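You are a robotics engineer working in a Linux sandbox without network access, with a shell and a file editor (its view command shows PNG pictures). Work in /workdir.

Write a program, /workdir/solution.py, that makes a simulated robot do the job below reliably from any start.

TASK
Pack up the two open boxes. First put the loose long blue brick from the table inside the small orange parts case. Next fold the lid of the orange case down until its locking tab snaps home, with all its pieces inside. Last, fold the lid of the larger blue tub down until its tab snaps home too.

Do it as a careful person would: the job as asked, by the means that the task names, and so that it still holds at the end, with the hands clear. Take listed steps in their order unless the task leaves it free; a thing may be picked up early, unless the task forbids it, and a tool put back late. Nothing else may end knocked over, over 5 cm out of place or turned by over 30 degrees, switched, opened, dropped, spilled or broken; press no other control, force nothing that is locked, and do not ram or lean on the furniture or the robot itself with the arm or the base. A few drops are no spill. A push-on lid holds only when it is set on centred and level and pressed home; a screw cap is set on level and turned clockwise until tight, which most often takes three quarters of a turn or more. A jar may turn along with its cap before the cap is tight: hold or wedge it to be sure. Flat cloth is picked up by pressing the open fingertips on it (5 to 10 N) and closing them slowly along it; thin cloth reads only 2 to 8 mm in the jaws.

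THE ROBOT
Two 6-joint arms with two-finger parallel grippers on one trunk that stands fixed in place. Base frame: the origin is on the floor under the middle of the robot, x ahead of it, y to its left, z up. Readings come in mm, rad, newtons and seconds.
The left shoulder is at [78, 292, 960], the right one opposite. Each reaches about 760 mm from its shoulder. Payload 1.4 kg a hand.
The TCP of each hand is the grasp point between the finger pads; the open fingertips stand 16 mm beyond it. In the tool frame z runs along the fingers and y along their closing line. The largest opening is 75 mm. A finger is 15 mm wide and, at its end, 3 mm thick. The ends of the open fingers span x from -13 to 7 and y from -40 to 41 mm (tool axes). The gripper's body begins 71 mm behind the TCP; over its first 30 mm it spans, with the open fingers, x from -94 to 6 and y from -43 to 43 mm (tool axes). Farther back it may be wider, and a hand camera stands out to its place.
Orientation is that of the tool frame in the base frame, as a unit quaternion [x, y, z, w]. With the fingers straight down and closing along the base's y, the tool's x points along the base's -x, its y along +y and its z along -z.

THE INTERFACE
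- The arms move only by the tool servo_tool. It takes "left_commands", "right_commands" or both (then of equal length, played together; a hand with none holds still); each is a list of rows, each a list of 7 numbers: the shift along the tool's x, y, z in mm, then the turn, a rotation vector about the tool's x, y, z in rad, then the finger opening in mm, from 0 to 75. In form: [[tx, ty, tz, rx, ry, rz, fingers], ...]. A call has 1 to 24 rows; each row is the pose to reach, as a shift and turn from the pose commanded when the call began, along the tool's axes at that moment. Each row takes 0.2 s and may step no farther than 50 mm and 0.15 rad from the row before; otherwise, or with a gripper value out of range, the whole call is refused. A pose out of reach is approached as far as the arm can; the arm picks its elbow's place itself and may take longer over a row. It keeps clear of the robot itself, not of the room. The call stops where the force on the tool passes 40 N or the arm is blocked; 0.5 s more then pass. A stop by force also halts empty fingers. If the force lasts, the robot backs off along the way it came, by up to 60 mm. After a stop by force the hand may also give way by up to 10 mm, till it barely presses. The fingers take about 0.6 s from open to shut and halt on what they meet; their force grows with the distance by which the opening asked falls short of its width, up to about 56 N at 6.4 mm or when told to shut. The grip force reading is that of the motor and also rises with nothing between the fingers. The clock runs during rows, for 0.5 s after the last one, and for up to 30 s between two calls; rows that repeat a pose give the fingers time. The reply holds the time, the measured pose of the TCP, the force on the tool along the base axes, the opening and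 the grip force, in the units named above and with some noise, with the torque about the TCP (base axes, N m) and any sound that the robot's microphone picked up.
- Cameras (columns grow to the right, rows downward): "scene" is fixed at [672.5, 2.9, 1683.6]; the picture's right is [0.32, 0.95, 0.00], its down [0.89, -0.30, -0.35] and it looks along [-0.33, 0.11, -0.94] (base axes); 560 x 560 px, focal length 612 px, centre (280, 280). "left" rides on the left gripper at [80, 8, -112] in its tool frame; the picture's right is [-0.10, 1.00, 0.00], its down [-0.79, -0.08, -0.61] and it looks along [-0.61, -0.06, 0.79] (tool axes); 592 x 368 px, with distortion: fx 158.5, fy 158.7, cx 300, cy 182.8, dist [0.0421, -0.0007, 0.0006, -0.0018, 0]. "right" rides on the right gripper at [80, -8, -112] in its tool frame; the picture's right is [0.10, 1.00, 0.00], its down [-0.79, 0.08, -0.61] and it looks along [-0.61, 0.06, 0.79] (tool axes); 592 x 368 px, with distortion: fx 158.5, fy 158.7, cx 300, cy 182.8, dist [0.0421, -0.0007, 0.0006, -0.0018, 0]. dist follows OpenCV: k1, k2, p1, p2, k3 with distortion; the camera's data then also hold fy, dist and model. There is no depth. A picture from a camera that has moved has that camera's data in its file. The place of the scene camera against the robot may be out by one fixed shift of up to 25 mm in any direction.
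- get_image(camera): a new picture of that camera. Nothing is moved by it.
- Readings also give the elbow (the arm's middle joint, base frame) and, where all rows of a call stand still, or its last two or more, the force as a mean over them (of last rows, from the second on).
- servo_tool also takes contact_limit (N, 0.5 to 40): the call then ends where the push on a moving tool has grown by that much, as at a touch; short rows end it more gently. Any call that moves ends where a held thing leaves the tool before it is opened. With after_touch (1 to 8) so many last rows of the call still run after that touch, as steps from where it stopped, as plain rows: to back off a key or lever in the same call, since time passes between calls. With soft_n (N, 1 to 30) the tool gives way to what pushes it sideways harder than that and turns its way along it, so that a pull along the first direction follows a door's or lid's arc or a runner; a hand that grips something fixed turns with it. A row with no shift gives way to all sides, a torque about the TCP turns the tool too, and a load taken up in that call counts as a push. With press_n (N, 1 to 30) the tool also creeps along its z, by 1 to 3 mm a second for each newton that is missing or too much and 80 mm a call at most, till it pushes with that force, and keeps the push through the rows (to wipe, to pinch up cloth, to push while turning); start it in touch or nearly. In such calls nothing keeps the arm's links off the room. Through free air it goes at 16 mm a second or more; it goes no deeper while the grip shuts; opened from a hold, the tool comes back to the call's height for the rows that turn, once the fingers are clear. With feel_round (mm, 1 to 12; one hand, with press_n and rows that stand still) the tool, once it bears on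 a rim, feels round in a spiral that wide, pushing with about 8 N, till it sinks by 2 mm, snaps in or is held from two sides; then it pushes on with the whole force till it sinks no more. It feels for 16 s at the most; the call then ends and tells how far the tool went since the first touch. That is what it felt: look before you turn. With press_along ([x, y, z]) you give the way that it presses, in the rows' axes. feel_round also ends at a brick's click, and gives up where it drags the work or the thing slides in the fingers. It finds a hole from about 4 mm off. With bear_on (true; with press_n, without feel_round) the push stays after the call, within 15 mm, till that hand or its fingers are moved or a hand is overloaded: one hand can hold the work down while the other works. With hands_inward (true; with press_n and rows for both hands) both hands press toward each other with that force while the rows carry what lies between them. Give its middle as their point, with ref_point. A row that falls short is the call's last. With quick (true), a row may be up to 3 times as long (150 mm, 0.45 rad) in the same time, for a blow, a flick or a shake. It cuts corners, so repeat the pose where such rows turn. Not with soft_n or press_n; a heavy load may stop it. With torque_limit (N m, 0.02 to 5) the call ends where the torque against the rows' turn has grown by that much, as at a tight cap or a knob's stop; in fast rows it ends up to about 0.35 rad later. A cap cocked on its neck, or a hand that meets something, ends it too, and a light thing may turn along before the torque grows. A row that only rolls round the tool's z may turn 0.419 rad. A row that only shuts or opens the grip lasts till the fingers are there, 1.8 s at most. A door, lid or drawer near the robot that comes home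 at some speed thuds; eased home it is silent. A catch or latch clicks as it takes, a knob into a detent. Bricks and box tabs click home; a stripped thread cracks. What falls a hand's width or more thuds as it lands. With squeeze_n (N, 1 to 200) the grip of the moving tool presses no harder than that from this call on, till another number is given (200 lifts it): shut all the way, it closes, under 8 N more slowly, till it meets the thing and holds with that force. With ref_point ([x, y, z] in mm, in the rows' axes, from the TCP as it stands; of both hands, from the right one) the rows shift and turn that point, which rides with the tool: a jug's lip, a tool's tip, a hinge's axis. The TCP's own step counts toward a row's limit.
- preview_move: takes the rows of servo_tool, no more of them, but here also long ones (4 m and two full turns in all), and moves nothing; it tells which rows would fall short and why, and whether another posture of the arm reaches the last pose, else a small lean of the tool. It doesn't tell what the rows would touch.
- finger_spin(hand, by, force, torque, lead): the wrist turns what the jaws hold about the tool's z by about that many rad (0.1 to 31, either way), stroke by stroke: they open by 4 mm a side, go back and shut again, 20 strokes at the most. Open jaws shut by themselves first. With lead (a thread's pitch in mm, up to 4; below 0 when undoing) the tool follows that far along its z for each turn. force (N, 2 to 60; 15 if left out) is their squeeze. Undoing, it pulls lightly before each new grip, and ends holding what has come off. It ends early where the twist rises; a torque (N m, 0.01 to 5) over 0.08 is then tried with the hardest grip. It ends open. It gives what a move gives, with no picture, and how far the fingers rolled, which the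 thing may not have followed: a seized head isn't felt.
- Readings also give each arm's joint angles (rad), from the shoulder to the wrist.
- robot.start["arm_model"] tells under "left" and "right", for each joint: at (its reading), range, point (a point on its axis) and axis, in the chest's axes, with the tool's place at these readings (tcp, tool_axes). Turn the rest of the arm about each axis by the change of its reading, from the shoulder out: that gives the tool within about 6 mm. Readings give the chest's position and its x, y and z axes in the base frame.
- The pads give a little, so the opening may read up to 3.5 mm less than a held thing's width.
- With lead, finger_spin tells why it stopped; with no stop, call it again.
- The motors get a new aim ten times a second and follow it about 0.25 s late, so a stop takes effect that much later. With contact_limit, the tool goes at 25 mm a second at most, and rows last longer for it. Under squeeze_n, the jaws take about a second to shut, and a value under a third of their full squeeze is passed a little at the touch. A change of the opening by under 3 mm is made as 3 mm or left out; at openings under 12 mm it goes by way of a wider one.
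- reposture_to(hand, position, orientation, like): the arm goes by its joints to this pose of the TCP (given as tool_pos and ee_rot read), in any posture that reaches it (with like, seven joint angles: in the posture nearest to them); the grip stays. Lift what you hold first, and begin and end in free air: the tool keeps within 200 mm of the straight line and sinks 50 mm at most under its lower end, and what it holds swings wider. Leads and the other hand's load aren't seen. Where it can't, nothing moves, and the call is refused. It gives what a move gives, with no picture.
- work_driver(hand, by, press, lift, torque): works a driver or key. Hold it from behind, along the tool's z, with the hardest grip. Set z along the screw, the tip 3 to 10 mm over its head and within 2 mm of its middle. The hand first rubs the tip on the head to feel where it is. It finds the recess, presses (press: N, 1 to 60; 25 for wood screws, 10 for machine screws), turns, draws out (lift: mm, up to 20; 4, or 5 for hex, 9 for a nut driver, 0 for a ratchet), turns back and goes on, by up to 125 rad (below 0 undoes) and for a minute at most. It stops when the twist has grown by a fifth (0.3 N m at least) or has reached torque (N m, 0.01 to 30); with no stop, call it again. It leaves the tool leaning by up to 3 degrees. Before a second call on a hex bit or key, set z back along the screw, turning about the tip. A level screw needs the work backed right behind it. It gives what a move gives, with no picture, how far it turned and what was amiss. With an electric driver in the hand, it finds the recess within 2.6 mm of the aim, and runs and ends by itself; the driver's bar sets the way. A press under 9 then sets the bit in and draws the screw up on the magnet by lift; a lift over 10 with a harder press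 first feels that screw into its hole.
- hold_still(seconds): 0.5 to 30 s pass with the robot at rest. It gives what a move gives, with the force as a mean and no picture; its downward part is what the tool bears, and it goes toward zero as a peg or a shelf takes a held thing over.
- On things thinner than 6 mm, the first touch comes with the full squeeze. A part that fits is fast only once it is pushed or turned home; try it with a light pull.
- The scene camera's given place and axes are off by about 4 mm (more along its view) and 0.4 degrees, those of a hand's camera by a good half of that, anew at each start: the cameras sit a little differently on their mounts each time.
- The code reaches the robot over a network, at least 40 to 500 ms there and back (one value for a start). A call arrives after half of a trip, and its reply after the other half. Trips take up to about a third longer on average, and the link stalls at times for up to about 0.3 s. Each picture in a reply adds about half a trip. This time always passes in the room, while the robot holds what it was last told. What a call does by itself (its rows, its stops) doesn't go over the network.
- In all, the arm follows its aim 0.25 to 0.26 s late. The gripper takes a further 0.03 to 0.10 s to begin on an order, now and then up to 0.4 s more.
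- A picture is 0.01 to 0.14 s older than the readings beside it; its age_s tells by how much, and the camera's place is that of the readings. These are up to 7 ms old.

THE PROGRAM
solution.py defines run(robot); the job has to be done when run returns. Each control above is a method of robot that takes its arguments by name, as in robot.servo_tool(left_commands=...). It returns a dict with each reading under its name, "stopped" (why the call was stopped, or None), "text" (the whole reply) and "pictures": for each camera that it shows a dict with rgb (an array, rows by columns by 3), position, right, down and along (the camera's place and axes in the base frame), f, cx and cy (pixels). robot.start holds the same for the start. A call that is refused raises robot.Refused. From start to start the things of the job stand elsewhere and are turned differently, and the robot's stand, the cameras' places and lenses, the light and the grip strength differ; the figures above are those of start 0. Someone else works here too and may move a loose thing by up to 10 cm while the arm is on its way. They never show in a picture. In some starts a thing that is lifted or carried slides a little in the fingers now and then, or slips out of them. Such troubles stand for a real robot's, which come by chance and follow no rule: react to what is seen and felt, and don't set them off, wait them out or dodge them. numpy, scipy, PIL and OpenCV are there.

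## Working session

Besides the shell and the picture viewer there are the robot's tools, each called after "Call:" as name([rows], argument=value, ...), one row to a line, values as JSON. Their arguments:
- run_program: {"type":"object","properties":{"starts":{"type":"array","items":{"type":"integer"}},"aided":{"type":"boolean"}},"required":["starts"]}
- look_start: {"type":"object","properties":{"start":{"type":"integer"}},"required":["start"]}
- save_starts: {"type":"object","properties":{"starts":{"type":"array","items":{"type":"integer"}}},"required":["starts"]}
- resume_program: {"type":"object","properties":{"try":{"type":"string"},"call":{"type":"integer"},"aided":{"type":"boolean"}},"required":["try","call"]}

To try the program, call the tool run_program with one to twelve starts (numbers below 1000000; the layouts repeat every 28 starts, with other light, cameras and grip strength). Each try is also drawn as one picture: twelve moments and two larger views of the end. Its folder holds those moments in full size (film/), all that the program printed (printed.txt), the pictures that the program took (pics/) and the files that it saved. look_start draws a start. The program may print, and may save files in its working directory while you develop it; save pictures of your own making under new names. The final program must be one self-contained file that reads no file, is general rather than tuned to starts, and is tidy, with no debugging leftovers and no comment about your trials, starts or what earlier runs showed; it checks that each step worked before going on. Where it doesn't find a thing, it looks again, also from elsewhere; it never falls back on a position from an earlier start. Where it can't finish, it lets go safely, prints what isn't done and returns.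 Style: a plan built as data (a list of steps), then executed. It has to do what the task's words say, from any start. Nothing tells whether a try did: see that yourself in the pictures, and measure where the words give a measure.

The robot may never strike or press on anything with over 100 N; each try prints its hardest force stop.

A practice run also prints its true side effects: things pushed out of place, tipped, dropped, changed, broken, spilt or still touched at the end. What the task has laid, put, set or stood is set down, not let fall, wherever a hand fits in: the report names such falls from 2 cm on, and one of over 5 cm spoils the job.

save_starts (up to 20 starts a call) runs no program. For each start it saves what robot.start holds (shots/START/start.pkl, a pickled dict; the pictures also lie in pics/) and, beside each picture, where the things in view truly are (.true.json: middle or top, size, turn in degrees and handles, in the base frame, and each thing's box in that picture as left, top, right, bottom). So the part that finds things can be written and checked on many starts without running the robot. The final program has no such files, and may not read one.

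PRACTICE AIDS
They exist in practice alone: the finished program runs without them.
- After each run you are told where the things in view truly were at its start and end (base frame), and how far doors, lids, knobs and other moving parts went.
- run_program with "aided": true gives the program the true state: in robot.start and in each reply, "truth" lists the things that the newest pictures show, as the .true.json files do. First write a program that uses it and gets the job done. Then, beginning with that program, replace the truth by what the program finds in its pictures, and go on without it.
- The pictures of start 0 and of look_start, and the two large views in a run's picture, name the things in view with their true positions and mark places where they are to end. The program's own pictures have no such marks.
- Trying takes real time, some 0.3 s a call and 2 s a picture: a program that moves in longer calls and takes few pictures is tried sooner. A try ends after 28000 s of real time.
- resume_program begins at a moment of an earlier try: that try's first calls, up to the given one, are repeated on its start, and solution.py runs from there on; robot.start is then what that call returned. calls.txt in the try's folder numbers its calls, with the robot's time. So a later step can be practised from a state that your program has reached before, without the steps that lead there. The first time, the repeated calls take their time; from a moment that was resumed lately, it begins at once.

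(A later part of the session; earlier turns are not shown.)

View /workdir/v/z.jpg

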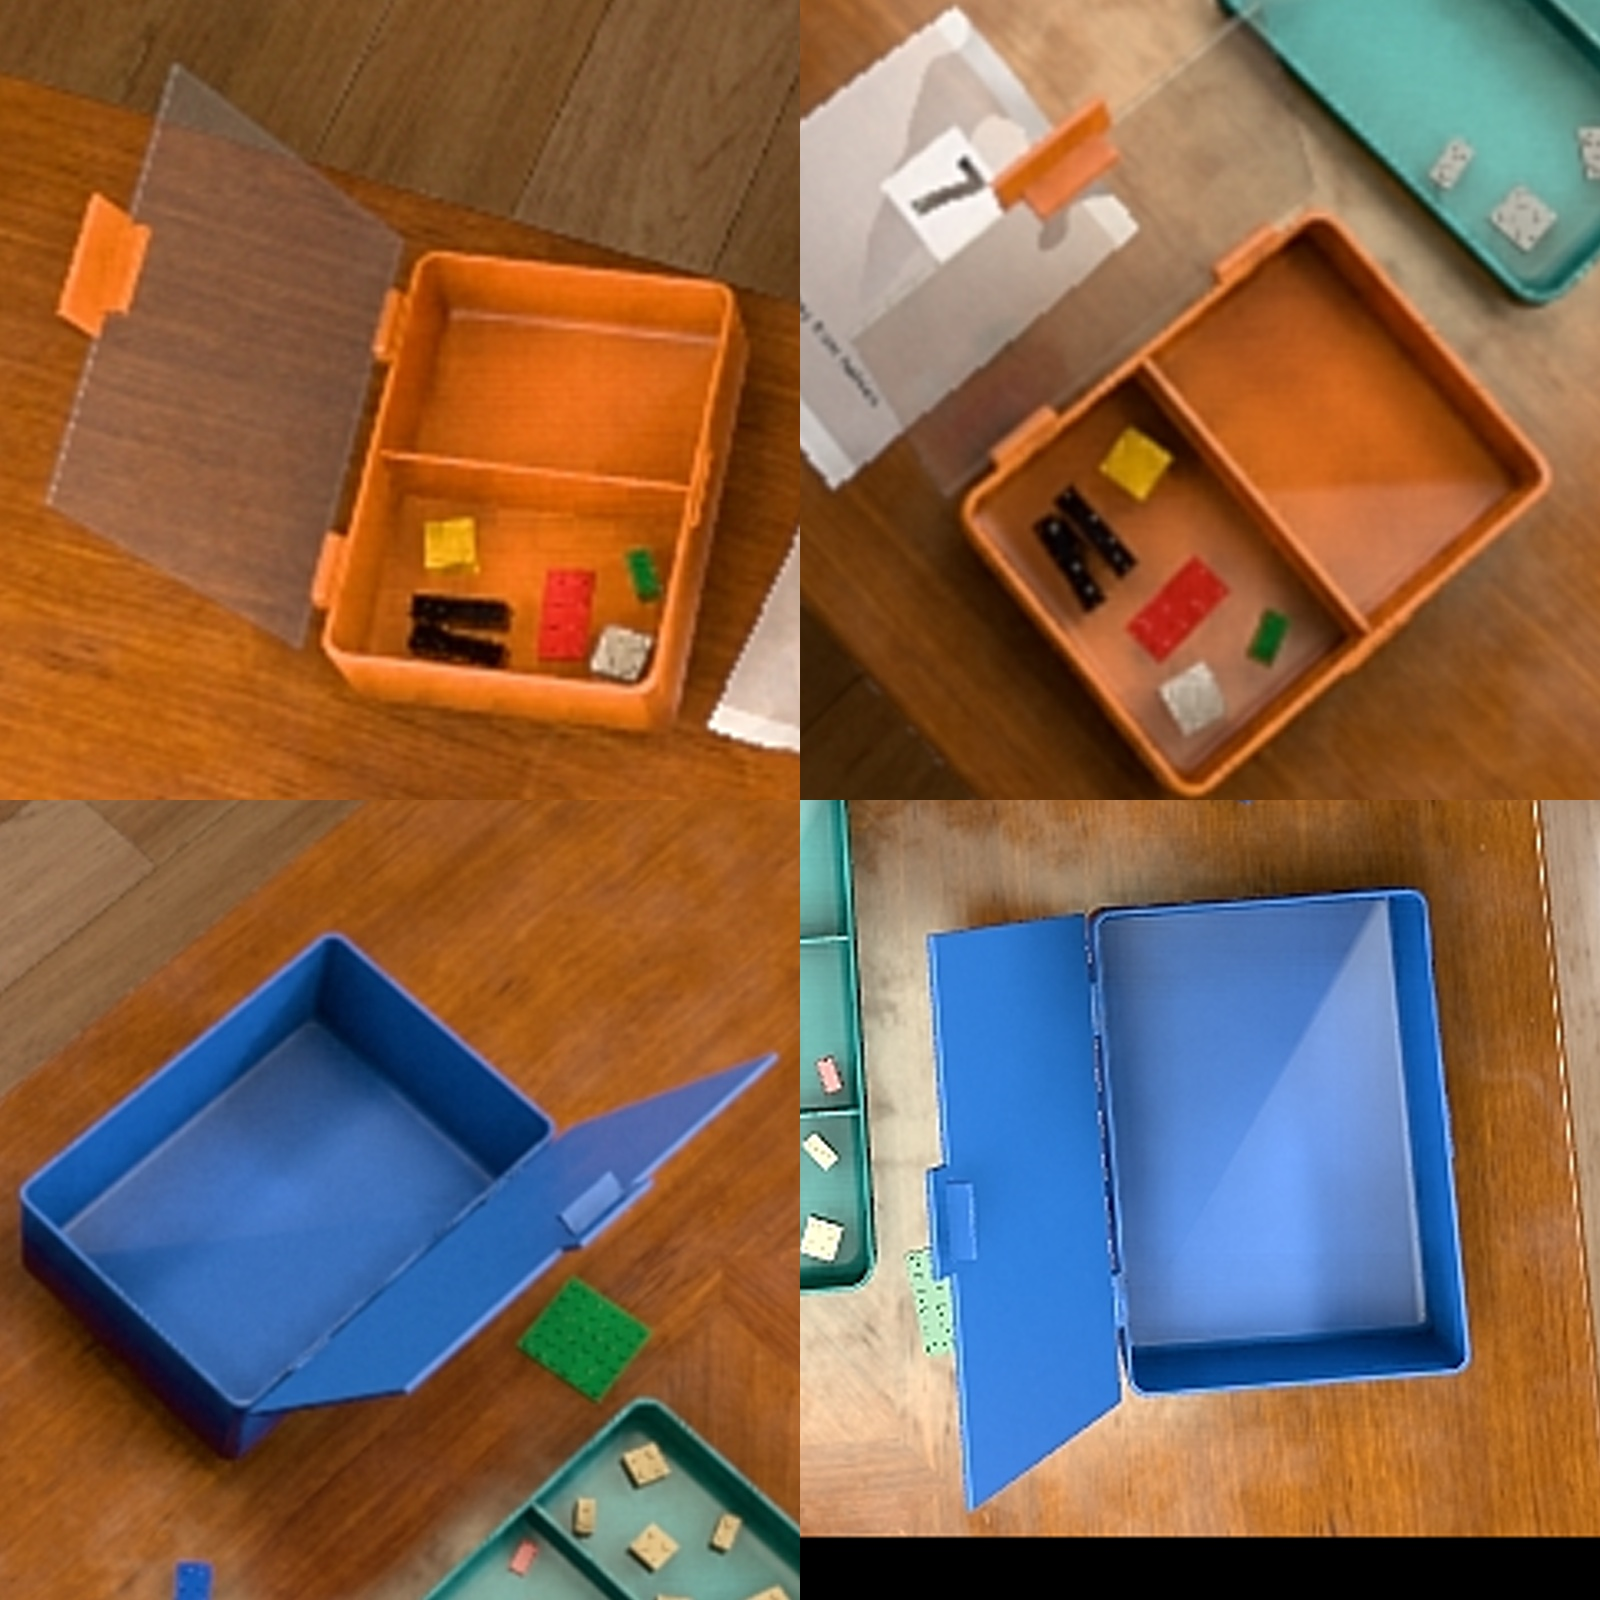

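```bash
cd /workdir; cat > chk.py <<'E'
import json,pickle,numpy as np,cv2
def proj(p,X):
    X=np.atleast_2d(X)-p['position']
    c=np.c_[X@p['right'],X@p['down'],X@p['along']]
    x=c[:,0]/c[:,2];y=c[:,1]/c[:,2]
    return np.c_[p['cx']+p['f']*x,p['cy']+p['f']*y]
for s in range(28):
    d=pickle.load(open(f'shots/{s}/start.pkl','rb')); p=d['pictures']['scene']
    T=json.load(open(f'shots/{s}/pics/000_scene.true.json'))['things']
    out=[]
    for t in T:
        if t['name']=='two-by-four brick':
            b=t['box']; uv=np.array([b[0]+b[2],b[1]+b[3]])/2
            r=p['along']+p['right']*(uv[0]-p['cx'])/p['f']+p['down']*(uv[1]-p['cy'])/p['f']
            X=p['position']+r*(766-p['position'][2])/r[2]
            out.append(np.round(X-t['centre'],1))
    print(s,out,d['pictures']['left']['f'],d['pictures']['left']['dist'],d['chest position'], d['arm_model']['left']['point'][0])
E
python3 chk.py
```

```text
0 [array([-4.3, -1.8,  0. ])] 158.5 [ 0.0421 -0.0007  0.0006 -0.0018  0.    ] [-0.0, 0.1, 960.1] [60.0, 300.0, -40.9]
1 [array([-2. ,  3.6,  0. ])] 158.5 [ 0.0421 -0.0007  0.0006 -0.0018  0.    ] [0.0, -0.1, 960.2] [60.0, 300.0, -40.9]
2 [array([ 3.6, -9. ,  0. ])] 158.5 [ 0.0421 -0.0007  0.0006 -0.0018  0.    ] [-0.1, -0.1, 960.2] [60.0, 300.0, -40.9]
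3 [array([10.5, 10.5,  0. ])] 158.5 [ 0.0421 -0.0007  0.0006 -0.0018  0.    ] [-0.1, 0.0, 960.1] [60.0, 300.0, -40.9]
4 [array([-0.6, -4.5,  0. ])] 158.5 [ 0.0421 -0.0007  0.0006 -0.0018  0.    ] [0.1, 0.1, 959.9] [60.0, 300.0, -40.9]
5 [array([-3.4,  3.1,  0. ])] 158.5 [ 0.0421 -0.0007  0.0006 -0.0018  0.    ] [0.1, 0.0, 960.1] [60.0, 300.0, -40.9]
6 [array([-1.7, -4.8,  0. ])] 158.5 [ 0.0421 -0.0007  0.0006 -0.0018  0.    ] [0.0, -0.0, 960.0] [60.0, 300.0, -40.9]
7 [array([8.7, 6.9, 0. ])] 158.5 [ 0.0421 -0.0007  0.0006 -0.0018  0.    ] [-0.1, -0.2, 959.8] [60.0, 300.0, -40.9]
8 [array([ 2.9, -0.5,  0. ])] 158.5 [ 0.0421 -0.0007  0.0006 -0.0018  0.    ] [-0.1, -0.1, 959.8] [60.0, 300.0, -40.9]
9 [array([-5.5, -6.1, -0. ])] 158.5 [ 0.0421 -0.0007  0.0006 -0.0018  0.    ] [-0.1, -0.1, 960.0] [60.0, 300.0, -40.9]
10 [array([ 1.9, 10.1,  0. ])] 158.5 [ 0.0421 -0.0007  0.0006 -0.0018  0.    ] [-0.2, 0.1, 960.1] [60.0, 300.0, -40.9]
11 [array([-7.9, -1.5,  0. ])] 158.5 [ 0.0421 -0.0007  0.0006 -0.0018  0.    ] [0.1, 0.0, 960.0] [60.0, 300.0, -40.9]
12 [array([-1. , -2.8,  0. ])] 158.5 [ 0.0421 -0.0007  0.0006 -0.0018  0.    ] [-0.1, -0.2, 960.0] [60.0, 300.0, -40.9]
13 [array([-6.1, -3.1,  0. ])] 158.5 [ 0.0421 -0.0007  0.0006 -0.0018  0.    ] [0.0, -0.1, 959.9] [60.0, 300.0, -40.9]
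14 [array([-12.8,   6.3,   0. ])] 158.5 [ 0.0421 -0.0007  0.0006 -0.0018  0.    ] [0.0, -0.2, 960.0] [60.0, 300.0, -40.9]
15 [array([-1.3, -8.9,  0. ])] 158.5 [ 0.0421 -0.0007  0.0006 -0.0018  0.    ] [0.0, 0.0, 960.0] [60.0, 300.0, -40.9]
16 [array([5.5, 2.4, 0. ])] 158.5 [ 0.0421 -0.0007  0.0006 -0.0018  0.    ] [0.1, 0.0, 960.0] [60.0, 300.0, -40.9]
17 [array([-2.5,  1.5,  0. ])] 158.5 [ 0.0421 -0.0007  0.0006 -0.0018  0.    ] [-0.0, 0.3, 960.1] [60.0, 300.0, -40.9]
18 [array([ 2.4, -6.8,  0. ])] 158.5 [ 0.0421 -0.0007  0.0006 -0.0018  0.    ] [-0.1, -0.0, 960.0] [60.0, 300.0, -40.9]
19 [array([7.1, 4.5, 0. ])] 158.5 [ 0.0421 -0.0007  0.0006 -0.0018  0.    ] [0.1, 0.1, 960.0] [60.0, 300.0, -40.9]
20 [array([-9.3,  3.1,  0. ])] 158.5 [ 0.0421 -0.0007  0.0006 -0.0018  0.    ] [0.1, 0.1, 960.3] [60.0, 300.0, -40.9]
21 [array([-13.2,   4.2,   0. ])] 158.5 [ 0.0421 -0.0007  0.0006 -0.0018  0.    ] [0.0, -0.1, 960.0] [60.0, 300.0, -40.9]
22 [array([-1.4, -0.5,  0. ])] 158.5 [ 0.0421 -0.0007  0.0006 -0.0018  0.    ] [0.0, 0.1, 960.0] [60.0, 300.0, -40.9]
23 [array([ 4.1, -0. ,  0. ])] 158.5 [ 0.0421 -0.0007  0.0006 -0.0018  0.    ] [0.0, 0.1, 959.9] [60.0, 300.0, -40.9]
24 [array([-0.9, -2.5,  0. ])] 158.5 [ 0.0421 -0.0007  0.0006 -0.0018  0.    ] [0.1, -0.0, 960.2] [60.0, 300.0, -40.9]
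25 [array([-4.2, -2.2,  0. ])] 158.5 [ 0.0421 -0.0007  0.0006 -0.0018  0.    ] [0.0, -0.1, 960.0] [60.0, 300.0, -40.9]
26 [array([12.3, -9.7,  0. ])] 158.5 [ 0.0421 -0.0007  0.0006 -0.0018  0.    ] [-0.2, -0.1, 959.9] [60.0, 300.0, -40.9]
27 [array([2.4, 5.5, 0. ])] 158.5 [ 0.0421 -0.0007  0.0006 -0.0018  0.    ] [-0.1, 0.1, 960.1] [60.0, 300.0, -40.9]
```

```bash
cd /workdir; mkdir -p dev; cat > dev/base.py <<'E'
import numpy as np, cv2, pickle, time
from scipy.spatial.transform import Rotation as Rot
UP=np.array([0,0,1.])
def unit(v):
    v=np.asarray(v,float); return v/np.linalg.norm(v)
def rv(v): return Rot.from_rotvec(v).as_matrix()
def logR(R): return Rot.from_matrix(R).as_rotvec()
def hd(a): return np.array([np.cos(np.radians(a)),np.sin(np.radians(a)),0])
def tool(yaw,tilt=0,az=None):
    """fingers down, tool -x at heading yaw; then leaned by tilt toward heading az"""
    az=yaw if az is None else az
    x=-hd(yaw); z=-UP; R=np.c_[x,np.cross(z,x),z]
    return rv(np.cross(-UP,hd(az))*np.radians(tilt))@R
class Kin:
    def __init__(s,start,side):
        m=start['arm_model'][side]; k=[0,1,3,4,5,6]; c=np.array(start['chest position'])
        s.at=np.array(m['at'])[k]; s.rng=np.array(m['range'])[k]; s.pt=np.array(m['point'])[k]+c
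        s.ax=np.array([unit(a) for a in np.array(m['axis'])[k]]); s.p=np.array(m['tcp'])+c
        s.R=Rot.from_matrix(np.array(m['tool_axes']).T).as_matrix()
    def fk(s,q):
        R=np.eye(3); t=np.zeros(3); A=[];P=[]
        for a,p,d in zip(s.ax,s.pt,q-s.at):
            A.append(R@a); P.append(R@p+t)
            Q=cv2.Rodrigues(a*d)[0]; t=t+R@(p-Q@p); R=R@Q
        return R@s.R,R@s.p+t,np.array(A),np.array(P)
    def ik(s,R,p,q=None):
        q=s.at.copy() if q is None else q.copy()
        for i in range(80):
            Rc,pc,A,P=s.fk(q)
            e=np.r_[(p-pc)/200,cv2.Rodrigues(R@Rc.T)[0].ravel()]
            n=np.linalg.norm(e)
            if n<1e-3: break
            J=np.r_[np.cross(A,pc-P).T/200,A.T]
            d=J.T@np.linalg.solve(J@J.T+1e-3*np.eye(6),e)
            q=np.clip(q+d*min(1,0.3/np.abs(d).max()),s.rng[:,0],s.rng[:,1])
        return q,n
class Arm:
    def __init__(s,robot,side,log):
        s.rb=robot; s.side=side; s.last=robot.start; s.log=log
        s.R,s.p=s.pose(); s.open=75.; s.kin=Kin(robot.start,side)
    def pose(s,r=None):
        r=r or s.last
        return Rot.from_quat(r[s.side+'_ee_rot']).as_matrix(),np.array(r[s.side+'_tool_pos'])
    def go(s,way,opening=None,step=30,turn=0.1,hold=0,tag='',**kw):
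        if opening is not None: s.open=opening
        poses=[];R0,p0=s.R,s.p
        for R,p in way:
            w=logR(R0.T@R); n=max(1,int(np.ceil(max(np.linalg.norm(p-p0)/step,np.linalg.norm(w)/turn))))
            poses+=[(R0@rv(w*i/n),p0+(p-p0)*i/n) for i in range(1,n+1)]; R0,p0=R,p
        poses+=[(R0,p0)]*hold
        while poses:
            part,poses=poses[:24],poses[24:]
            rows=[[*map(float,s.R.T@(p-s.p)),*map(float,logR(s.R.T@R)),float(s.open)] for R,p in part]
            r=s.last=s.rb.servo_tool(**{s.side+'_commands':rows},**kw)
            s.R,s.p=part[-1]
            s.note(tag)
            if r['stopped']:
                s.R,s.p=s.pose(); break
        return r
    def note(s,tag):
        r=s.last; R,p=s.pose()
        s.log.append((tag,s.side,s.R,s.p,r))
        ex=[l for l in r['text'].split('\n') if not l.startswith(('left_','right_','time_s','chest'))]
        print(f"[{tag}] t={r['time_s']} cmd={np.round(s.p,1)} d={np.round(p-s.p,1)} dr={np.round(np.degrees(logR(R@s.R.T)),1)} F={r[s.side+'_force']} op={r[s.side+'_opening']} g={r[s.side+'_gripper_force']} q={np.round(r[s.side+'_joint angles'],2)} pics={list(r.get('pictures',{}))} stop={r['stopped']} {ex}")
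    def snap(s,cam,tag=''):
        r=s.rb.get_image(camera=cam); s.log.append((tag,'pic',cam,None,r)); return r
def things(r):
    return {t['name']:t for t in r['truth']} if isinstance(r['truth'],list) else {t['name']:t for t in r['truth']['things']}
E
cat > dev/e1.py <<'E'
def run(robot):
    log=[]
    try:
        T=things(robot.start)
        R=Arm(robot,'right',log); L=Arm(robot,'left',log)
        c=np.array(T['parts case']['centre']); b=np.array(T['two-by-four brick']['centre']); t=np.array(T['spares tub']['centre'])
        r=L.go([(tool(0),np.array([300,400,1030.]))],tag='Lpark'); print(r['text']); print(r.keys())
        R.go([(tool(12,30),np.array([c[0]-40,c[1],960]))],tag='case30'); r=R.snap('right'); print(r['text'],r.keys()); R.snap('scene')
        R.go([],hold=3,tag='hold')
        R.go([(tool(45,30),np.array([c[0]-20,c[1]-20,900]))],tag='case45'); R.snap('right')
        R.go([(tool(12,60),np.array([c[0]-50,c[1],960]))],tag='case60'); R.snap('right')
        R.go([(tool(40,0),np.array([b[0],b[1],900]))],tag='brick'); R.snap('right')
        R.go([(tool(40,0),np.array([b[0],b[1],820]))],tag='brick'); R.snap('right')
        R.go([],hold=3,opening=0,tag='shut'); R.snap('right'); R.snap('left'); R.snap('scene')
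        R.go([(tool(40,0),np.array([b[0]-60,b[1],820]))],tag='beside')
        R.go([(tool(40,0),np.array([b[0]-60,b[1],790]))],tag='beside')
        for z in (785,780,775,770,765,760,755):
            R.go([(tool(40,0),np.array([b[0]-60,b[1],z]))],tag='down',hold=2)
        R.go([(tool(40,0),np.array([b[0]-60,b[1],800]))],tag='up',hold=2)
        r=R.go([(tool(40,0),np.array([b[0]-60,b[1],750]))],tag='touch',contact_limit=5); print(r['text'])
        R.go([],hold=3,tag='hold')
        R.go([(R.R,R.p+UP*30)],hold=2,tag='up30')
        R.go([(tool(20,0),np.array([300,-200,1000.]))],tag='park')
        L.go([(tool(0,30),np.array([t[0]-60,t[1]+20,980]))],tag='tub'); L.snap('left'); L.snap('scene')
    finally:
        pickle.dump(log,open('log.pkl','wb'))
E
cat dev/base.py dev/e1.py > solution.py
```

```text
(no output)
```

Call:
run_program(starts=[4], aided=true)

```text
start 4: the program ran to its end; ended at 37 s after 34 calls; force stops 0; side effects: none; picture: runs/003_start4/film.png
truly, at the start (base frame, mm): two-by-four brick middle [445.0, 49.0, 766.0], turned -143.0 degrees; parts case middle [588.0, -172.0, 782.0], turned -124.0 degrees; lid of the parts case middle [655.0, -217.0, 857.0], turned to 115.0 degrees (shut 0.0, open 115.0); lid of the spares tub middle [666.0, 183.0, 907.0], turned to 115.0 degrees (shut 0.0, open 115.0); empty parts bag middle [491.0, -81.0, 762.0], its own corners [[410.0, -86.0, 761.0], [475.0, -161.0, 760.0], [572.0, -75.0, 763.0], [509.0, -3.0, 761.0]], 100% lying open; spares tub middle [588.0, 260.0, 798.0], turned -135.0 degrees; one-by-two brick middle [569.0, -132.0, 770.0], turned -99.0 degrees; two-by-two brick middle [586.0, -108.0, 770.0], turned -44.0 degrees; two-by-four plate middle [598.0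, -132.0, 766.0], turned -119.0 degrees; two-by-two brick middle [622.0, -171.0, 770.0], turned -109.0 degrees; one-by-four brick middle [629.0, -147.0, 770.0], turned -32.0 degrees
truly, at the end (base frame, mm): two-by-four brick middle [445.0, 49.0, 766.0], turned -143.0 degrees; parts case middle [588.0, -172.0, 782.0], turned -124.0 degrees; lid of the parts case middle [655.0, -217.0, 857.0], turned to 115.0 degrees (shut 0.0, open 115.0); lid of the spares tub middle [666.0, 183.0, 907.0], turned to 115.0 degrees (shut 0.0, open 115.0); spares tub middle [588.0, 260.0, 798.0], turned -135.0 degrees; building plate middle [739.0, 209.0, 762.0], turned -127.0 degrees; empty parts bag middle [491.0, -81.0, 762.0], its own corners [[410.0, -86.0, 761.0], [475.0, -161.0, 760.0], [572.0, -75.0, 763.0], [509.0, -3.0, 761.0]], 100% lying open; one-by-two tile middle [704.0, 93.0, 766.0], turned -119.0 degrees; one-by-two brick middle [733.0, 113.0, 770.0], turned -97.0 degrees; two-by-two brick middle [762.0, 140.0, 770.0], turned 24.0 degrees; one-by-two brick middle [569.0, -132.0, 770.0], turned -99.0 degrees; one-by-four tile middle [705.0, 55.0, 766.0], turned -103.0 degrees; two-by-two brick middle [764.0, 99.0, 770.0], turned -44.0 degrees; two-by-two brick middle [586.0, -108.0, 770.0], turned -44.0 degrees; two-by-four plate middle [598.0, -132.0, 766.0], turned -119.0 degrees; sorting tray middle [728.0, 35.0, 773.0], turned -135.0 degrees
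truly, parts that move: lid of the parts case turns from 0 (shut) to 115 (open) degrees: 115 at the start, 115 to 115 on the way, 115 at the end; lid of the spares tub turns from 0 (shut) to 115 (open) degrees: 115 at the start, 115 to 115 on the way, 115 at the end
=None ["right joints allow a turn about the tool's z of: [1.92, -2.269]"]
[touch] t=29.6 cmd=[385.  49. 750.] d=[ 37.9 -30.3  43.1] dr=[  5.2 -10.5  -4.9] F=[-1.2, -1.4, 0.4] op=0.0 g=43.0 q=[0.73 0.97 0.   1.13 0.85 1.63 0.11] pics=[] stop=stopped in row 1 (right hand): the force on the tool changed by as much as was asked; the commanded pose now lies on the row's line, as far along as the tool got ["right joints allow a turn about the tool's z of: [1.92, -2.269]", "stopped in row 1 (right hand): the force on the tool changed by as much as was asked; the commanded pose now lies on the row's line, as far along as the tool got"]
time_s: 29.6
left_tool_pos: [300.8, 403.2, 1030.3]
left_ee_rot: [-0.001, 1.0, 0.006, 0.003]
left_force: [0.6, 0.0, 0.5]
left_wrist_torque: [0.01, -0.02, 0.04]
left_opening: 75.0
left_gripper_force: 0.1
left_joint angles: [-0.342, 0.124, 0.0, 1.491, 1.515, 1.581, -0.34]
left_elbow: [110.2, 318.0, 1222.3]
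right_tool_pos: [422.9, 18.7, 793.1]
right_ee_rot: [-0.3, 0.949, 0.011, 0.101]
right_force: [-1.2, -1.4, 0.4]
right_wrist_torque: [-0.01, 0.0, -0.03]
right_opening: 0.0
right_gripper_force: 43.0
right_joint angles: [0.731, 0.97, 0.0, 1.127, 0.85, 1.634, 0.113]
right_elbow: [237.2, -141.0, 1109.1]
right joints allow a turn about the tool's z of: [1.92, -2.269]
chest position: [0.1, 0.1, 959.9]
chest axes: [[1.0, 0.0, 0.0], [0.0, 1.0, 0.0], [0.0, 0.0, 1.0]]
stopped in row 1 (right hand): the force on the tool changed by as much as was asked; the commanded pose now lies on the row's line, as far along as the tool got
[hold] t=30.7 cmd=[422.9  18.7 793.1] d=[ 1.1  0.8 -0.1] dr=[ 0.2 -0.3  0. ] F=[2.6, 2.2, 0.4] op=0.0 g=42.6 q=[0.73 0.97 0.   1.13 0.84 1.64 0.11] pics=[] stop=None ["right joints allow a turn about the tool's z of: [1.92, -2.269]"]
[up30] t=31.9 cmd=[422.9  18.7 823.1] d=[-2.  -3.  -9.9] dr=[-0.5  0.5 -0. ] F=[-1.0, 0.5, -1.5] op=0.0 g=43.1 q=[0.73 0.94 0.   1.1  0.92 1.64 0.11] pics=[] stop=None ["right joints allow a turn about the tool's z of: [1.92, -2.269]"]
[park] t=34.7 cmd=[ 300. -200. 1000.] d=[ 0.4  0.1 -2. ] dr=[-0.4 -0.5  0. ] F=[3.4, 2.7, 0.6] op=0.0 g=42.8 q=[0.39 0.12 0.   1.63 1.39 1.58 0.04] pics=[] stop=None ["right joints allow a turn about the tool's z of: [2.094, -2.094]"]
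[tub] t=37.1 cmd=[528. 280. 980.] d=[-3.2  3.6  0.9] dr=[ 0.3 -0.1 -0.3] F=[-8.2, 0.6, -2.7] op=75.0 g=0.1 q=[0.04 0.43 0.   1.33 0.85 1.59 0.03] pics=[] stop=None ["left joints allow a turn about the tool's z of: [2.094, -2.094]"]
```

```bash
cd /workdir; ls runs/003_start4 runs/003_start4/pics | head -60; grep '^\[' runs/003_start4/printed.txt | cut -c1-330 | sed 's/\["right joints.*//'; grep dict_keys runs/003_start4/printed.txt | cut -c1-600
```

```text
runs/003_start4:
calls.txt
film
film.png
log.pkl
pics
printed.txt
solution.py

runs/003_start4/pics:
000_left.json
000_left.png
000_right.json
000_right.png
000_scene.json
000_scene.png
004_right.json
004_right.png
005_scene.json
005_scene.png
008_right.json
008_right.png
011_right.json
011_right.png
013_right.json
013_right.png
015_right.json
015_right.png
018_right.json
018_right.png
019_left.json
019_left.png
020_scene.json
020_scene.png
039_left.json
039_left.png
040_scene.json
040_scene.png
[Lpark] t=2.4 cmd=[ 300.  400. 1030.] d=[-0.4  2.5 -0.1] dr=[ 0.6 -0.2  0. ] F=[-0.7, -1.9, -1.1] op=75.0 g=0.0 q=[-0.34  0.12  0.    1.49  1.52  1.58 -0.34] pics=[] stop=None ["left joints allow a turn about the tool's z of: [1.745, -2.443]"]
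[case30] t=5.2 cmd=[ 548. -172.  960.] d=[-4.4 -1.8  3.1] dr=[-0.2  0.4 -0.2] F=[-7.4, -1.3, -1.9] op=75.0 g=0.1 q=[0.26 0.59 0.   1.16 0.87 1.6  0.05] pics=[] stop=None 
[hold] t=6.6 cmd=[ 548. -172.  960.] d=[-4.2 -1.8  3.3] dr=[-0.2  0.3 -0.3] F=[-5.4, -0.4, -2.0] op=75.0 g=0.1 q=[0.26 0.59 0.   1.16 0.87 1.6  0.05] pics=[] stop=None 
[case45] t=8.4 cmd=[ 568. -192.  900.] d=[0.  0.3 4. ] dr=[-0.3 -0.6 -0.2] F=[-11.5, -1.1, -2.0] op=75.0 g=0.1 q=[ 0.16  0.73  0.    1.16  0.8   1.28 -0.56] pics=[] stop=None 
[case60] t=10.7 cmd=[ 538. -172.  960.] d=[ 0.2 -1.4 -4.4] dr=[-0.4  0.7  0.1] F=[6.3, 0.9, 1.0] op=75.0 g=0.0 q=[ 0.28  0.23  0.    1.99 -0.11  1.63  0.03] pics=[] stop=None 
[brick] t=13.4 cmd=[445.  49. 900.] d=[ 19.3 -46.4  16.2] dr=[  5.6 -11.8  -5.1] F=[-3.5, -3.3, 0.5] op=75.0 g=0.0 q=[0.66 1.14 0.   0.32 1.47 1.63 0.04] pics=[] stop=None ['right hand out of reach, approached as far as the arm can: row 10 (row 10: joint 4 at its end (1 is at the shoulder); short by 8.0 mm and 0.035 rad)', "righ
[brick] t=14.7 cmd=[445.  49. 820.] d=[ 34.3 -36.   26.3] dr=[  6.1 -12.4  -5.1] F=[0.1, 0.0, 1.9] op=75.0 g=0.1 q=[0.66 1.13 0.   0.62 1.16 1.63 0.04] pics=[] stop=None 
[shut] t=16.4 cmd=[445.  49. 820.] d=[ 31.  -38.3  12.5] dr=[  5.1 -11.1  -5.1] F=[-2.5, -1.3, -0.4] op=0.0 g=43.2 q=[0.66 1.15 0.   0.62 1.16 1.63 0.04] pics=[] stop=None 
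[beside] t=17.7 cmd=[385.  49. 820.] d=[ 34.  -33.3  -2.1] dr=[  5.2 -10.6  -4.9] F=[8.3, 8.8, -1.0] op=0.0 g=43.2 q=[0.73 0.92 0.   1.13 0.9  1.64 0.12] pics=[] stop=None 
[beside] t=18.7 cmd=[385.  49. 790.] d=[ 39.8 -28.6   7. ] dr=[  5.6 -11.   -5.1] F=[-9.2, -7.6, 1.3] op=0.0 g=43.1 q=[0.73 0.96 0.   1.13 0.84 1.64 0.12] pics=[] stop=None 
[down] t=19.8 cmd=[385.  49. 785.] d=[ 39.5 -28.6   7.2] dr=[  5.6 -10.9  -5. ] F=[-4.8, -3.3, 0.5] op=0.0 g=43.3 q=[0.73 0.97 0.   1.13 0.84 1.64 0.12] pics=[] stop=None 
[down] t=21.0 cmd=[385.  49. 780.] d=[ 40.1 -28.2   7.2] dr=[  5.4 -10.9  -5. ] F=[-4.0, -3.2, 1.2] op=0.0 g=43.5 q=[0.73 0.98 0.   1.13 0.83 1.64 0.12] pics=[] stop=None 
[down] t=22.2 cmd=[385.  49. 775.] d=[ 40.8 -27.7   8. ] dr=[  5.4 -10.9  -5.1] F=[-4.8, -3.3, 0.3] op=0.0 g=43.5 q=[0.73 1.   0.   1.13 0.82 1.64 0.12] pics=[] stop=None 
[down] t=23.4 cmd=[385.  49. 770.] d=[ 41.1 -27.4   9.7] dr=[  5.4 -10.7  -5.1] F=[-5.2, -4.2, 0.9] op=0.0 g=42.9 q=[0.73 1.   0.   1.12 0.81 1.64 0.12] pics=[] stop=None 
[down] t=24.6 cmd=[385.  49. 765.] d=[ 41.2 -27.3  14.4] dr=[  5.2 -10.7  -5. ] F=[-6.2, -4.6, 3.9] op=0.0 g=43.6 q=[0.73 1.01 0.   1.12 0.82 1.64 0.12] pics=[] stop=None 
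[down] t=25.7 cmd=[385.  49. 760.] d=[ 41.  -27.3  18.8] dr=[  5.2 -10.7  -5. ] F=[-6.6, -4.8, 4.6] op=0.0 g=43.4 q=[0.73 1.01 0.   1.12 0.82 1.64 0.12] pics=[] stop=None 
[down] t=26.9 cmd=[385.  49. 755.] d=[ 41.1 -27.3  23.6] dr=[  5.  -10.4  -4.9] F=[-7.7, -5.5, 6.6] op=0.0 g=43.4 q=[0.73 1.02 0.   1.1  0.83 1.64 0.12] pics=[] stop=None 
[up] t=28.3 cmd=[385.  49. 800.] d=[ 36.5 -31.4  -6.2] dr=[  4.9 -10.2  -4.9] F=[4.9, 4.5, -1.2] op=0.0 g=42.9 q=[0.73 0.97 0.   1.13 0.86 1.64 0.11] pics=[] stop=None 
[touch] t=29.6 cmd=[385.  49. 750.] d=[ 37.9 -30.3  43.1] dr=[  5.2 -10.5  -4.9] F=[-1.2, -1.4, 0.4] op=0.0 g=43.0 q=[0.73 0.97 0.   1.13 0.85 1.63 0.11] pics=[] stop=stopped in row 1 (right hand): the force on the tool changed by as much as was asked; the commanded pose now lies on the row's line, as far along as the tool got [
[hold] t=30.7 cmd=[422.9  18.7 793.1] d=[ 1.1  0.8 -0.1] dr=[ 0.2 -0.3  0. ] F=[2.6, 2.2, 0.4] op=0.0 g=42.6 q=[0.73 0.97 0.   1.13 0.84 1.64 0.11] pics=[] stop=None 
[up30] t=31.9 cmd=[422.9  18.7 823.1] d=[-2.  -3.  -9.9] dr=[-0.5  0.5 -0. ] F=[-1.0, 0.5, -1.5] op=0.0 g=43.1 q=[0.73 0.94 0.   1.1  0.92 1.64 0.11] pics=[] stop=None 
[park] t=34.7 cmd=[ 300. -200. 1000.] d=[ 0.4  0.1 -2. ] dr=[-0.4 -0.5  0. ] F=[3.4, 2.7, 0.6] op=0.0 g=42.8 q=[0.39 0.12 0.   1.63 1.39 1.58 0.04] pics=[] stop=None 
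[tub] t=37.1 cmd=[528. 280. 980.] d=[-3.2  3.6  0.9] dr=[ 0.3 -0.1 -0.3] F=[-8.2, 0.6, -2.7] op=75.0 g=0.1 q=[0.04 0.43 0.   1.33 0.85 1.59 0.03] pics=[] stop=None ["left joints allow a turn about the tool's z of: [2.094, -2.094]"]
dict_keys(['stopped', 'text', 'time_s', 'left_tool_pos', 'left_ee_rot', 'left_force', 'left_wrist_torque', 'left_opening', 'left_gripper_force', 'left_joint angles', 'left_elbow', 'right_tool_pos', 'right_ee_rot', 'right_force', 'right_wrist_torque', 'right_opening', 'right_gripper_force', 'right_joint angles', 'right_elbow', "left joints allow a turn about the tool's z of", 'chest position', 'chest axes', 'truth', 'pictures'])
taken dict_keys(['stopped', 'text', 'taken', 'truth', 'pictures'])
```

View /workdir/runs/003_start4/film.png

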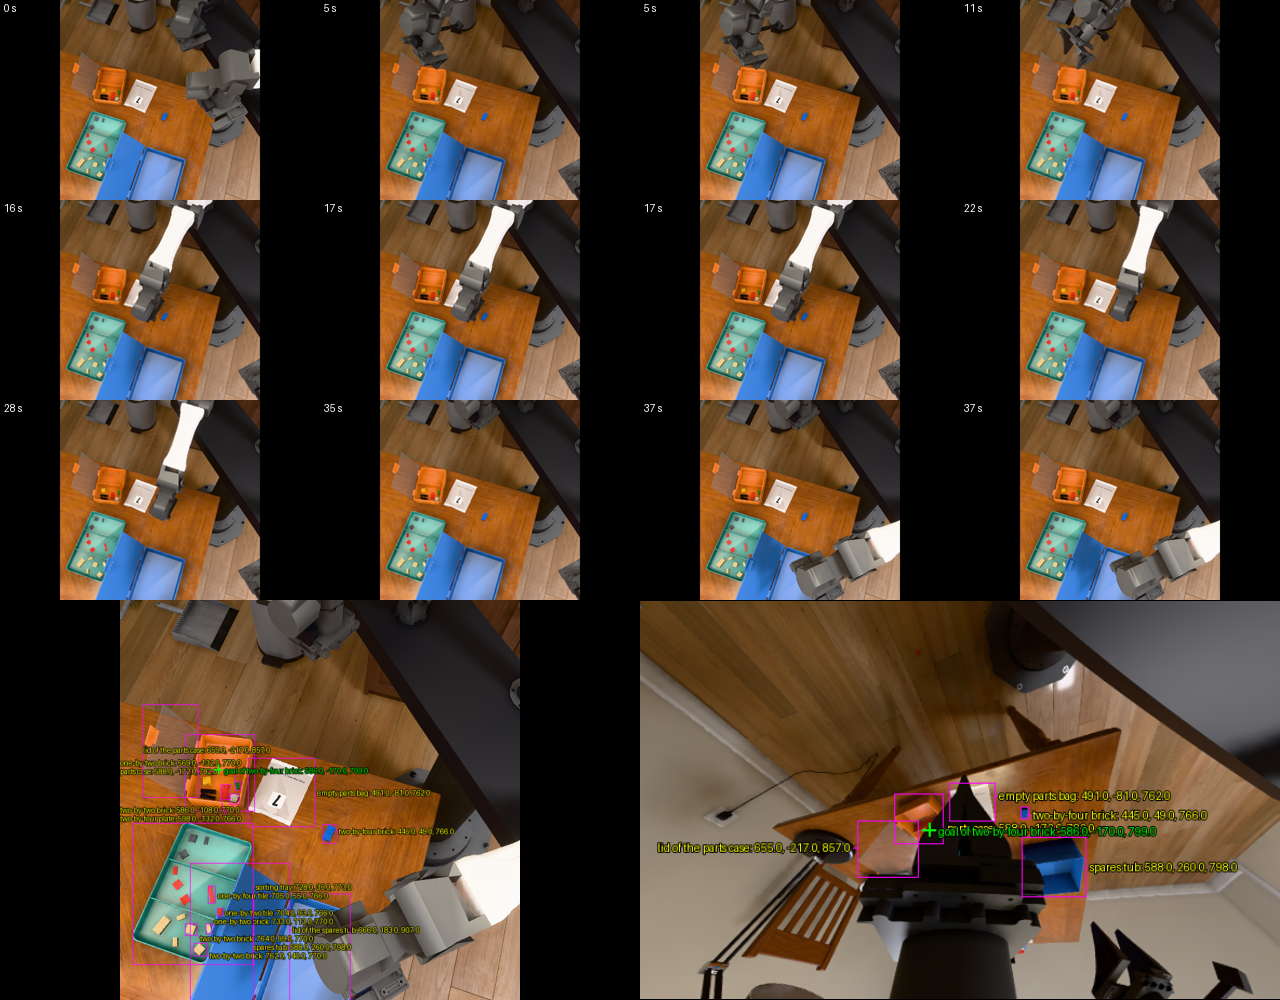

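```bash
cd /workdir; cat > dev/mont.py <<'E'
import sys,cv2,numpy as np
out=sys.argv[1]; cols=int(sys.argv[2]); k=float(sys.argv[3]); fs=sys.argv[4:]
ims=[cv2.resize(cv2.imread(f),None,fx=k,fy=k,interpolation=cv2.INTER_CUBIC if k>1 else cv2.INTER_AREA) for f in fs]
H=max(i.shape[0] for i in ims); W=max(i.shape[1] for i in ims)
rows=(len(ims)+cols-1)//cols; M=np.zeros((rows*H,cols*W,3),np.uint8)
for n,(i,f) in enumerate(zip(ims,fs)):
    cv2.putText(i,f.split('/')[-1][:-4],(5,15),0,.5,(0,255,255),1)
    M[n//cols*H:n//cols*H+i.shape[0],n%cols*W:n%cols*W+i.shape[1]]=i
cv2.imwrite(out,M,[cv2.IMWRITE_JPEG_QUALITY,92])
E
P=runs/003_start4/pics; python3 dev/mont.py v/a.jpg 2 1.4 $P/004_right.png $P/008_right.png $P/011_right.png $P/015_right.png $P/018_right.png $P/039_left.png
```

```text
(no output)
```

View /workdir/v/a.jpg

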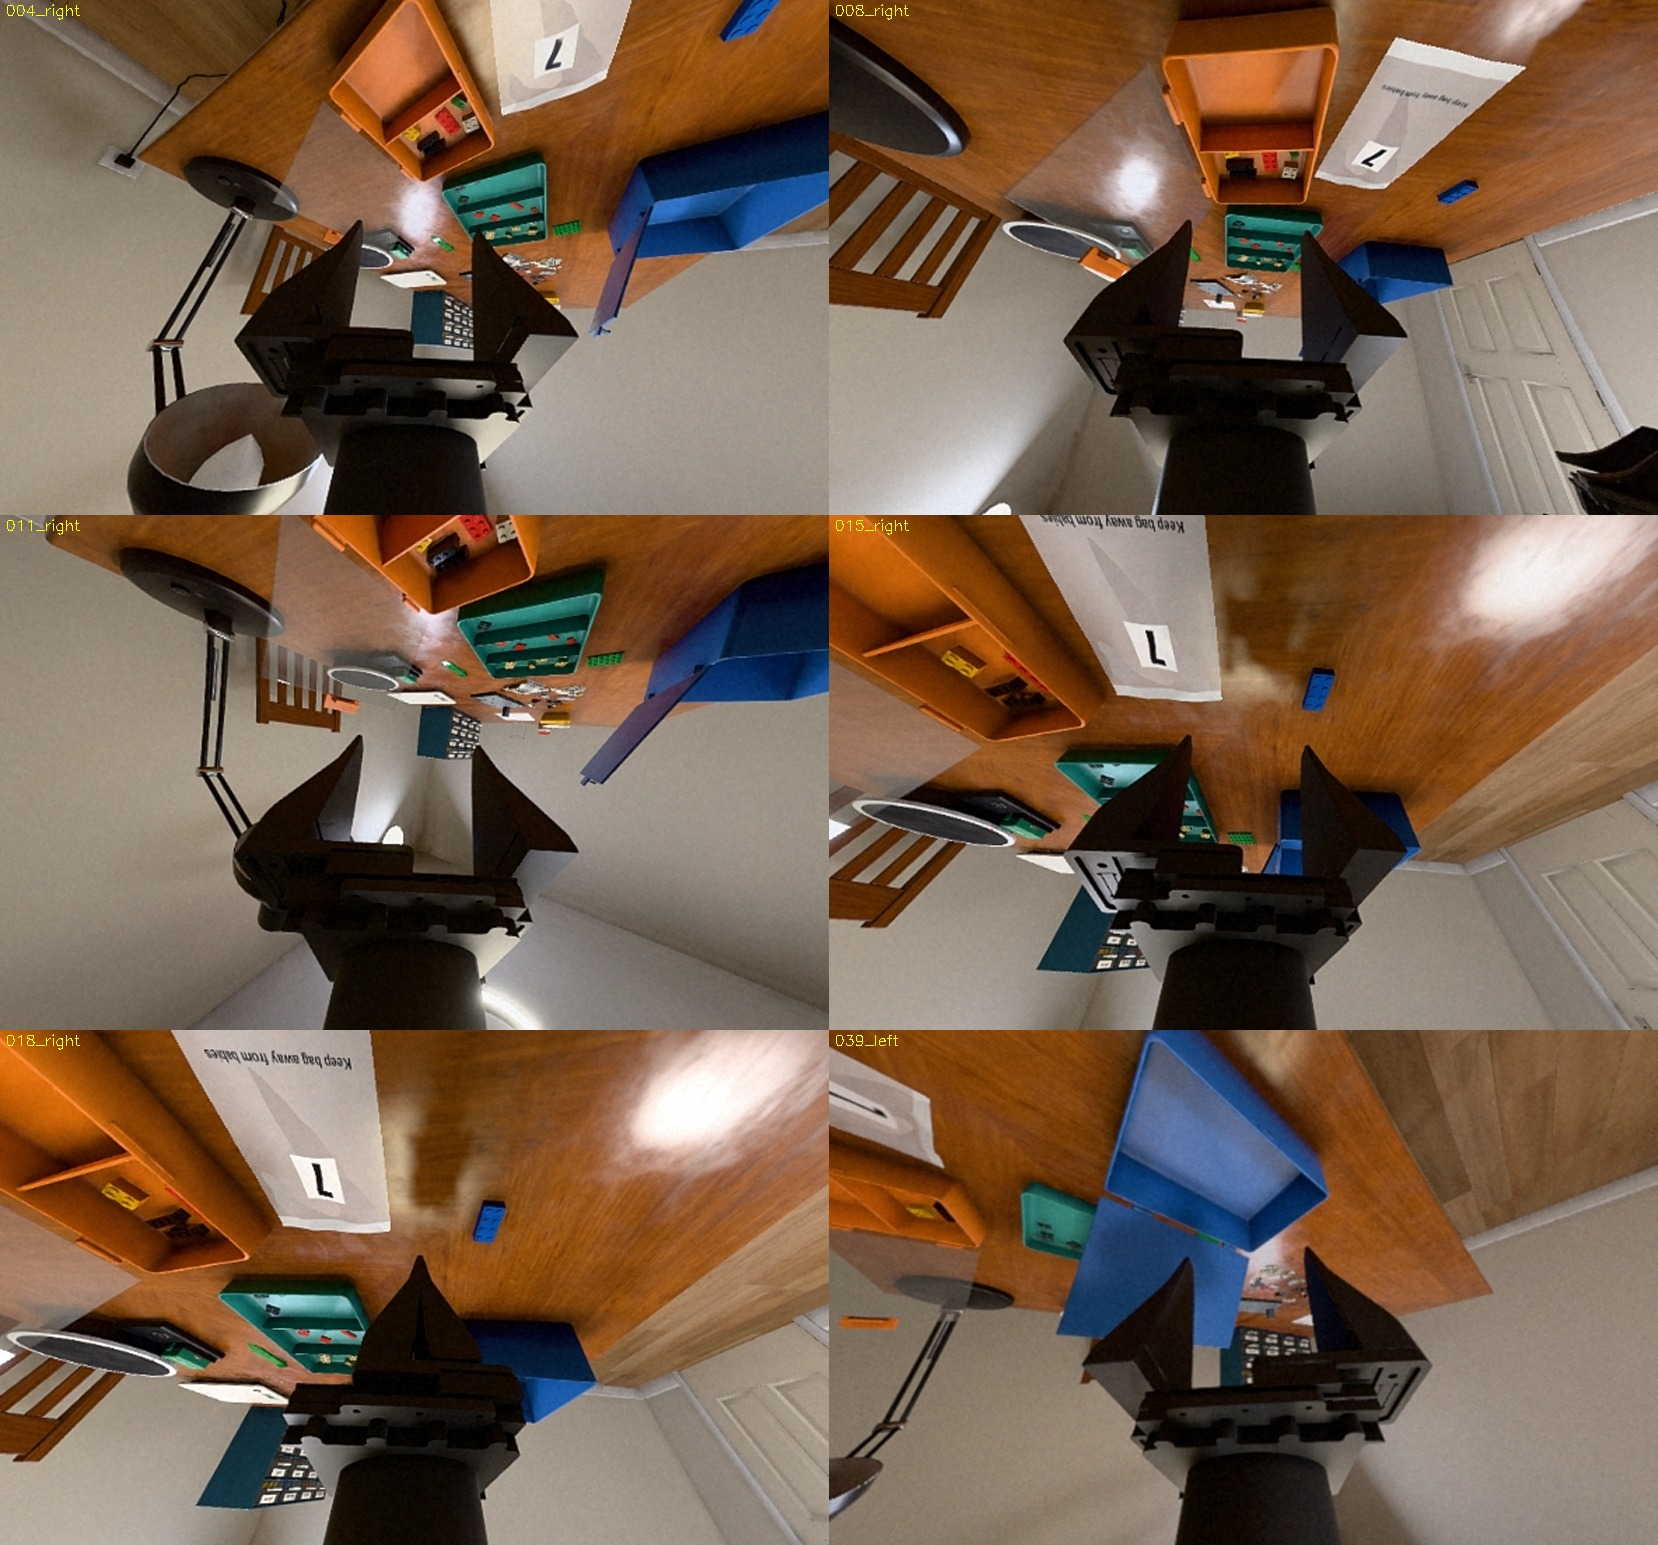

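```bash
cd /workdir; cat > dev/geo.py <<'E'
import numpy as np, cv2, json, pickle
from scipy.spatial.transform import Rotation as Rot
def rv(v): return Rot.from_rotvec(v).as_matrix()
def loadpic(f):
    p=json.load(open(f[:-4]+'.json')); p['rgb']=cv2.imread(f)[:,:,::-1].copy(); return p
def camR(p): return Rot.from_matrix(np.c_[p['right'],p['down'],p['along']]).as_matrix()
def proj(p,X,R=None,t=None):
    R=camR(p) if R is None else R; t=np.array(p['position']) if t is None else t
    c=(np.atleast_2d(X)-t)@R
    z=np.maximum(c[:,2],1e-3); x=c[:,0]/z;y=c[:,1]/z
    if 'dist' in p:
        k1,k2,p1,p2,k3=p['dist']; r=np.minimum(x*x+y*y,9); g=1+k1*r+k2*r*r
        x,y=x*g+2*p1*x*y+p2*(r+2*x*x),y*g+p1*(r+2*y*y)+2*p2*x*y
    return np.c_[p['cx']+p['f']*x,p['cy']+p.get('fy',p['f'])*y]
def ray(p,uv):
    K=np.array([[p['f'],0,p['cx']],[0,p.get('fy',p['f']),p['cy']],[0,0,1]])
    n=cv2.undistortPointsIter(np.array(uv,float).reshape(-1,1,2),K,np.array(p.get('dist',[0]*5),float),None,None,(3,50,1e-9)).reshape(-1,2)
    d=np.c_[n,np.ones(len(n))]@camR(p).T
    return d/np.linalg.norm(d,axis=1)[:,None]
def rect(a,b,z): return [[(-a,-b,z),(a,-b,z)],[(a,-b,z),(a,b,z)],[(a,b,z),(-a,b,z)],[(-a,b,z),(-a,-b,z)]]
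def boxsegs(a,b,h,piv,L,th=115):
    S=rect(a,b,h)+rect(a,b,0)
    e=np.array([0,-np.cos(np.radians(th)),np.sin(np.radians(th))]); P=np.array([0,piv[0],piv[1]]); X=np.array([a,0,0])
    S+=[[P-X,P-X+L*e],[P+X,P+X+L*e],[P-X+L*e,P+X+L*e]]
    return np.array(S,float)
def draw(im,p,S,k,col,R=None,t=None):
    for a,b in S:
        uv=(proj(p,np.linspace(a,b,12),R,t)+.5)*k-.5
        cv2.polylines(im,[np.round(uv*16).astype(np.int32)],False,col,1,cv2.LINE_AA,4)
def world(S,c,yaw): return S@rv([0,0,np.radians(yaw)]).T+[c[0],c[1],760]
E
cat > t.py <<'E'
import sys; sys.path.insert(0,'dev'); from geo import *
C=world(boxsegs(75,55,42,(58,42),113),(586,-170),-124); B=world(boxsegs(105,75,74,(78.5,74),153),(586,262),-135)
ims=[]
for f in ['004_right','008_right','015_right','039_left']:
    p=loadpic(f'runs/003_start4/pics/{f}.png'); k=1.6
    im=cv2.resize(p['rgb'][:,:,::-1],None,fx=k,fy=k,interpolation=cv2.INTER_CUBIC)
    draw(im,p,C,k,(0,255,0)); draw(im,p,B,k,(0,255,255)); ims.append(im)
cv2.imwrite('v/a.jpg',np.vstack([np.hstack(ims[:2]),np.hstack(ims[2:])]))
E
python3 t.py
```

```text
(no output)
```

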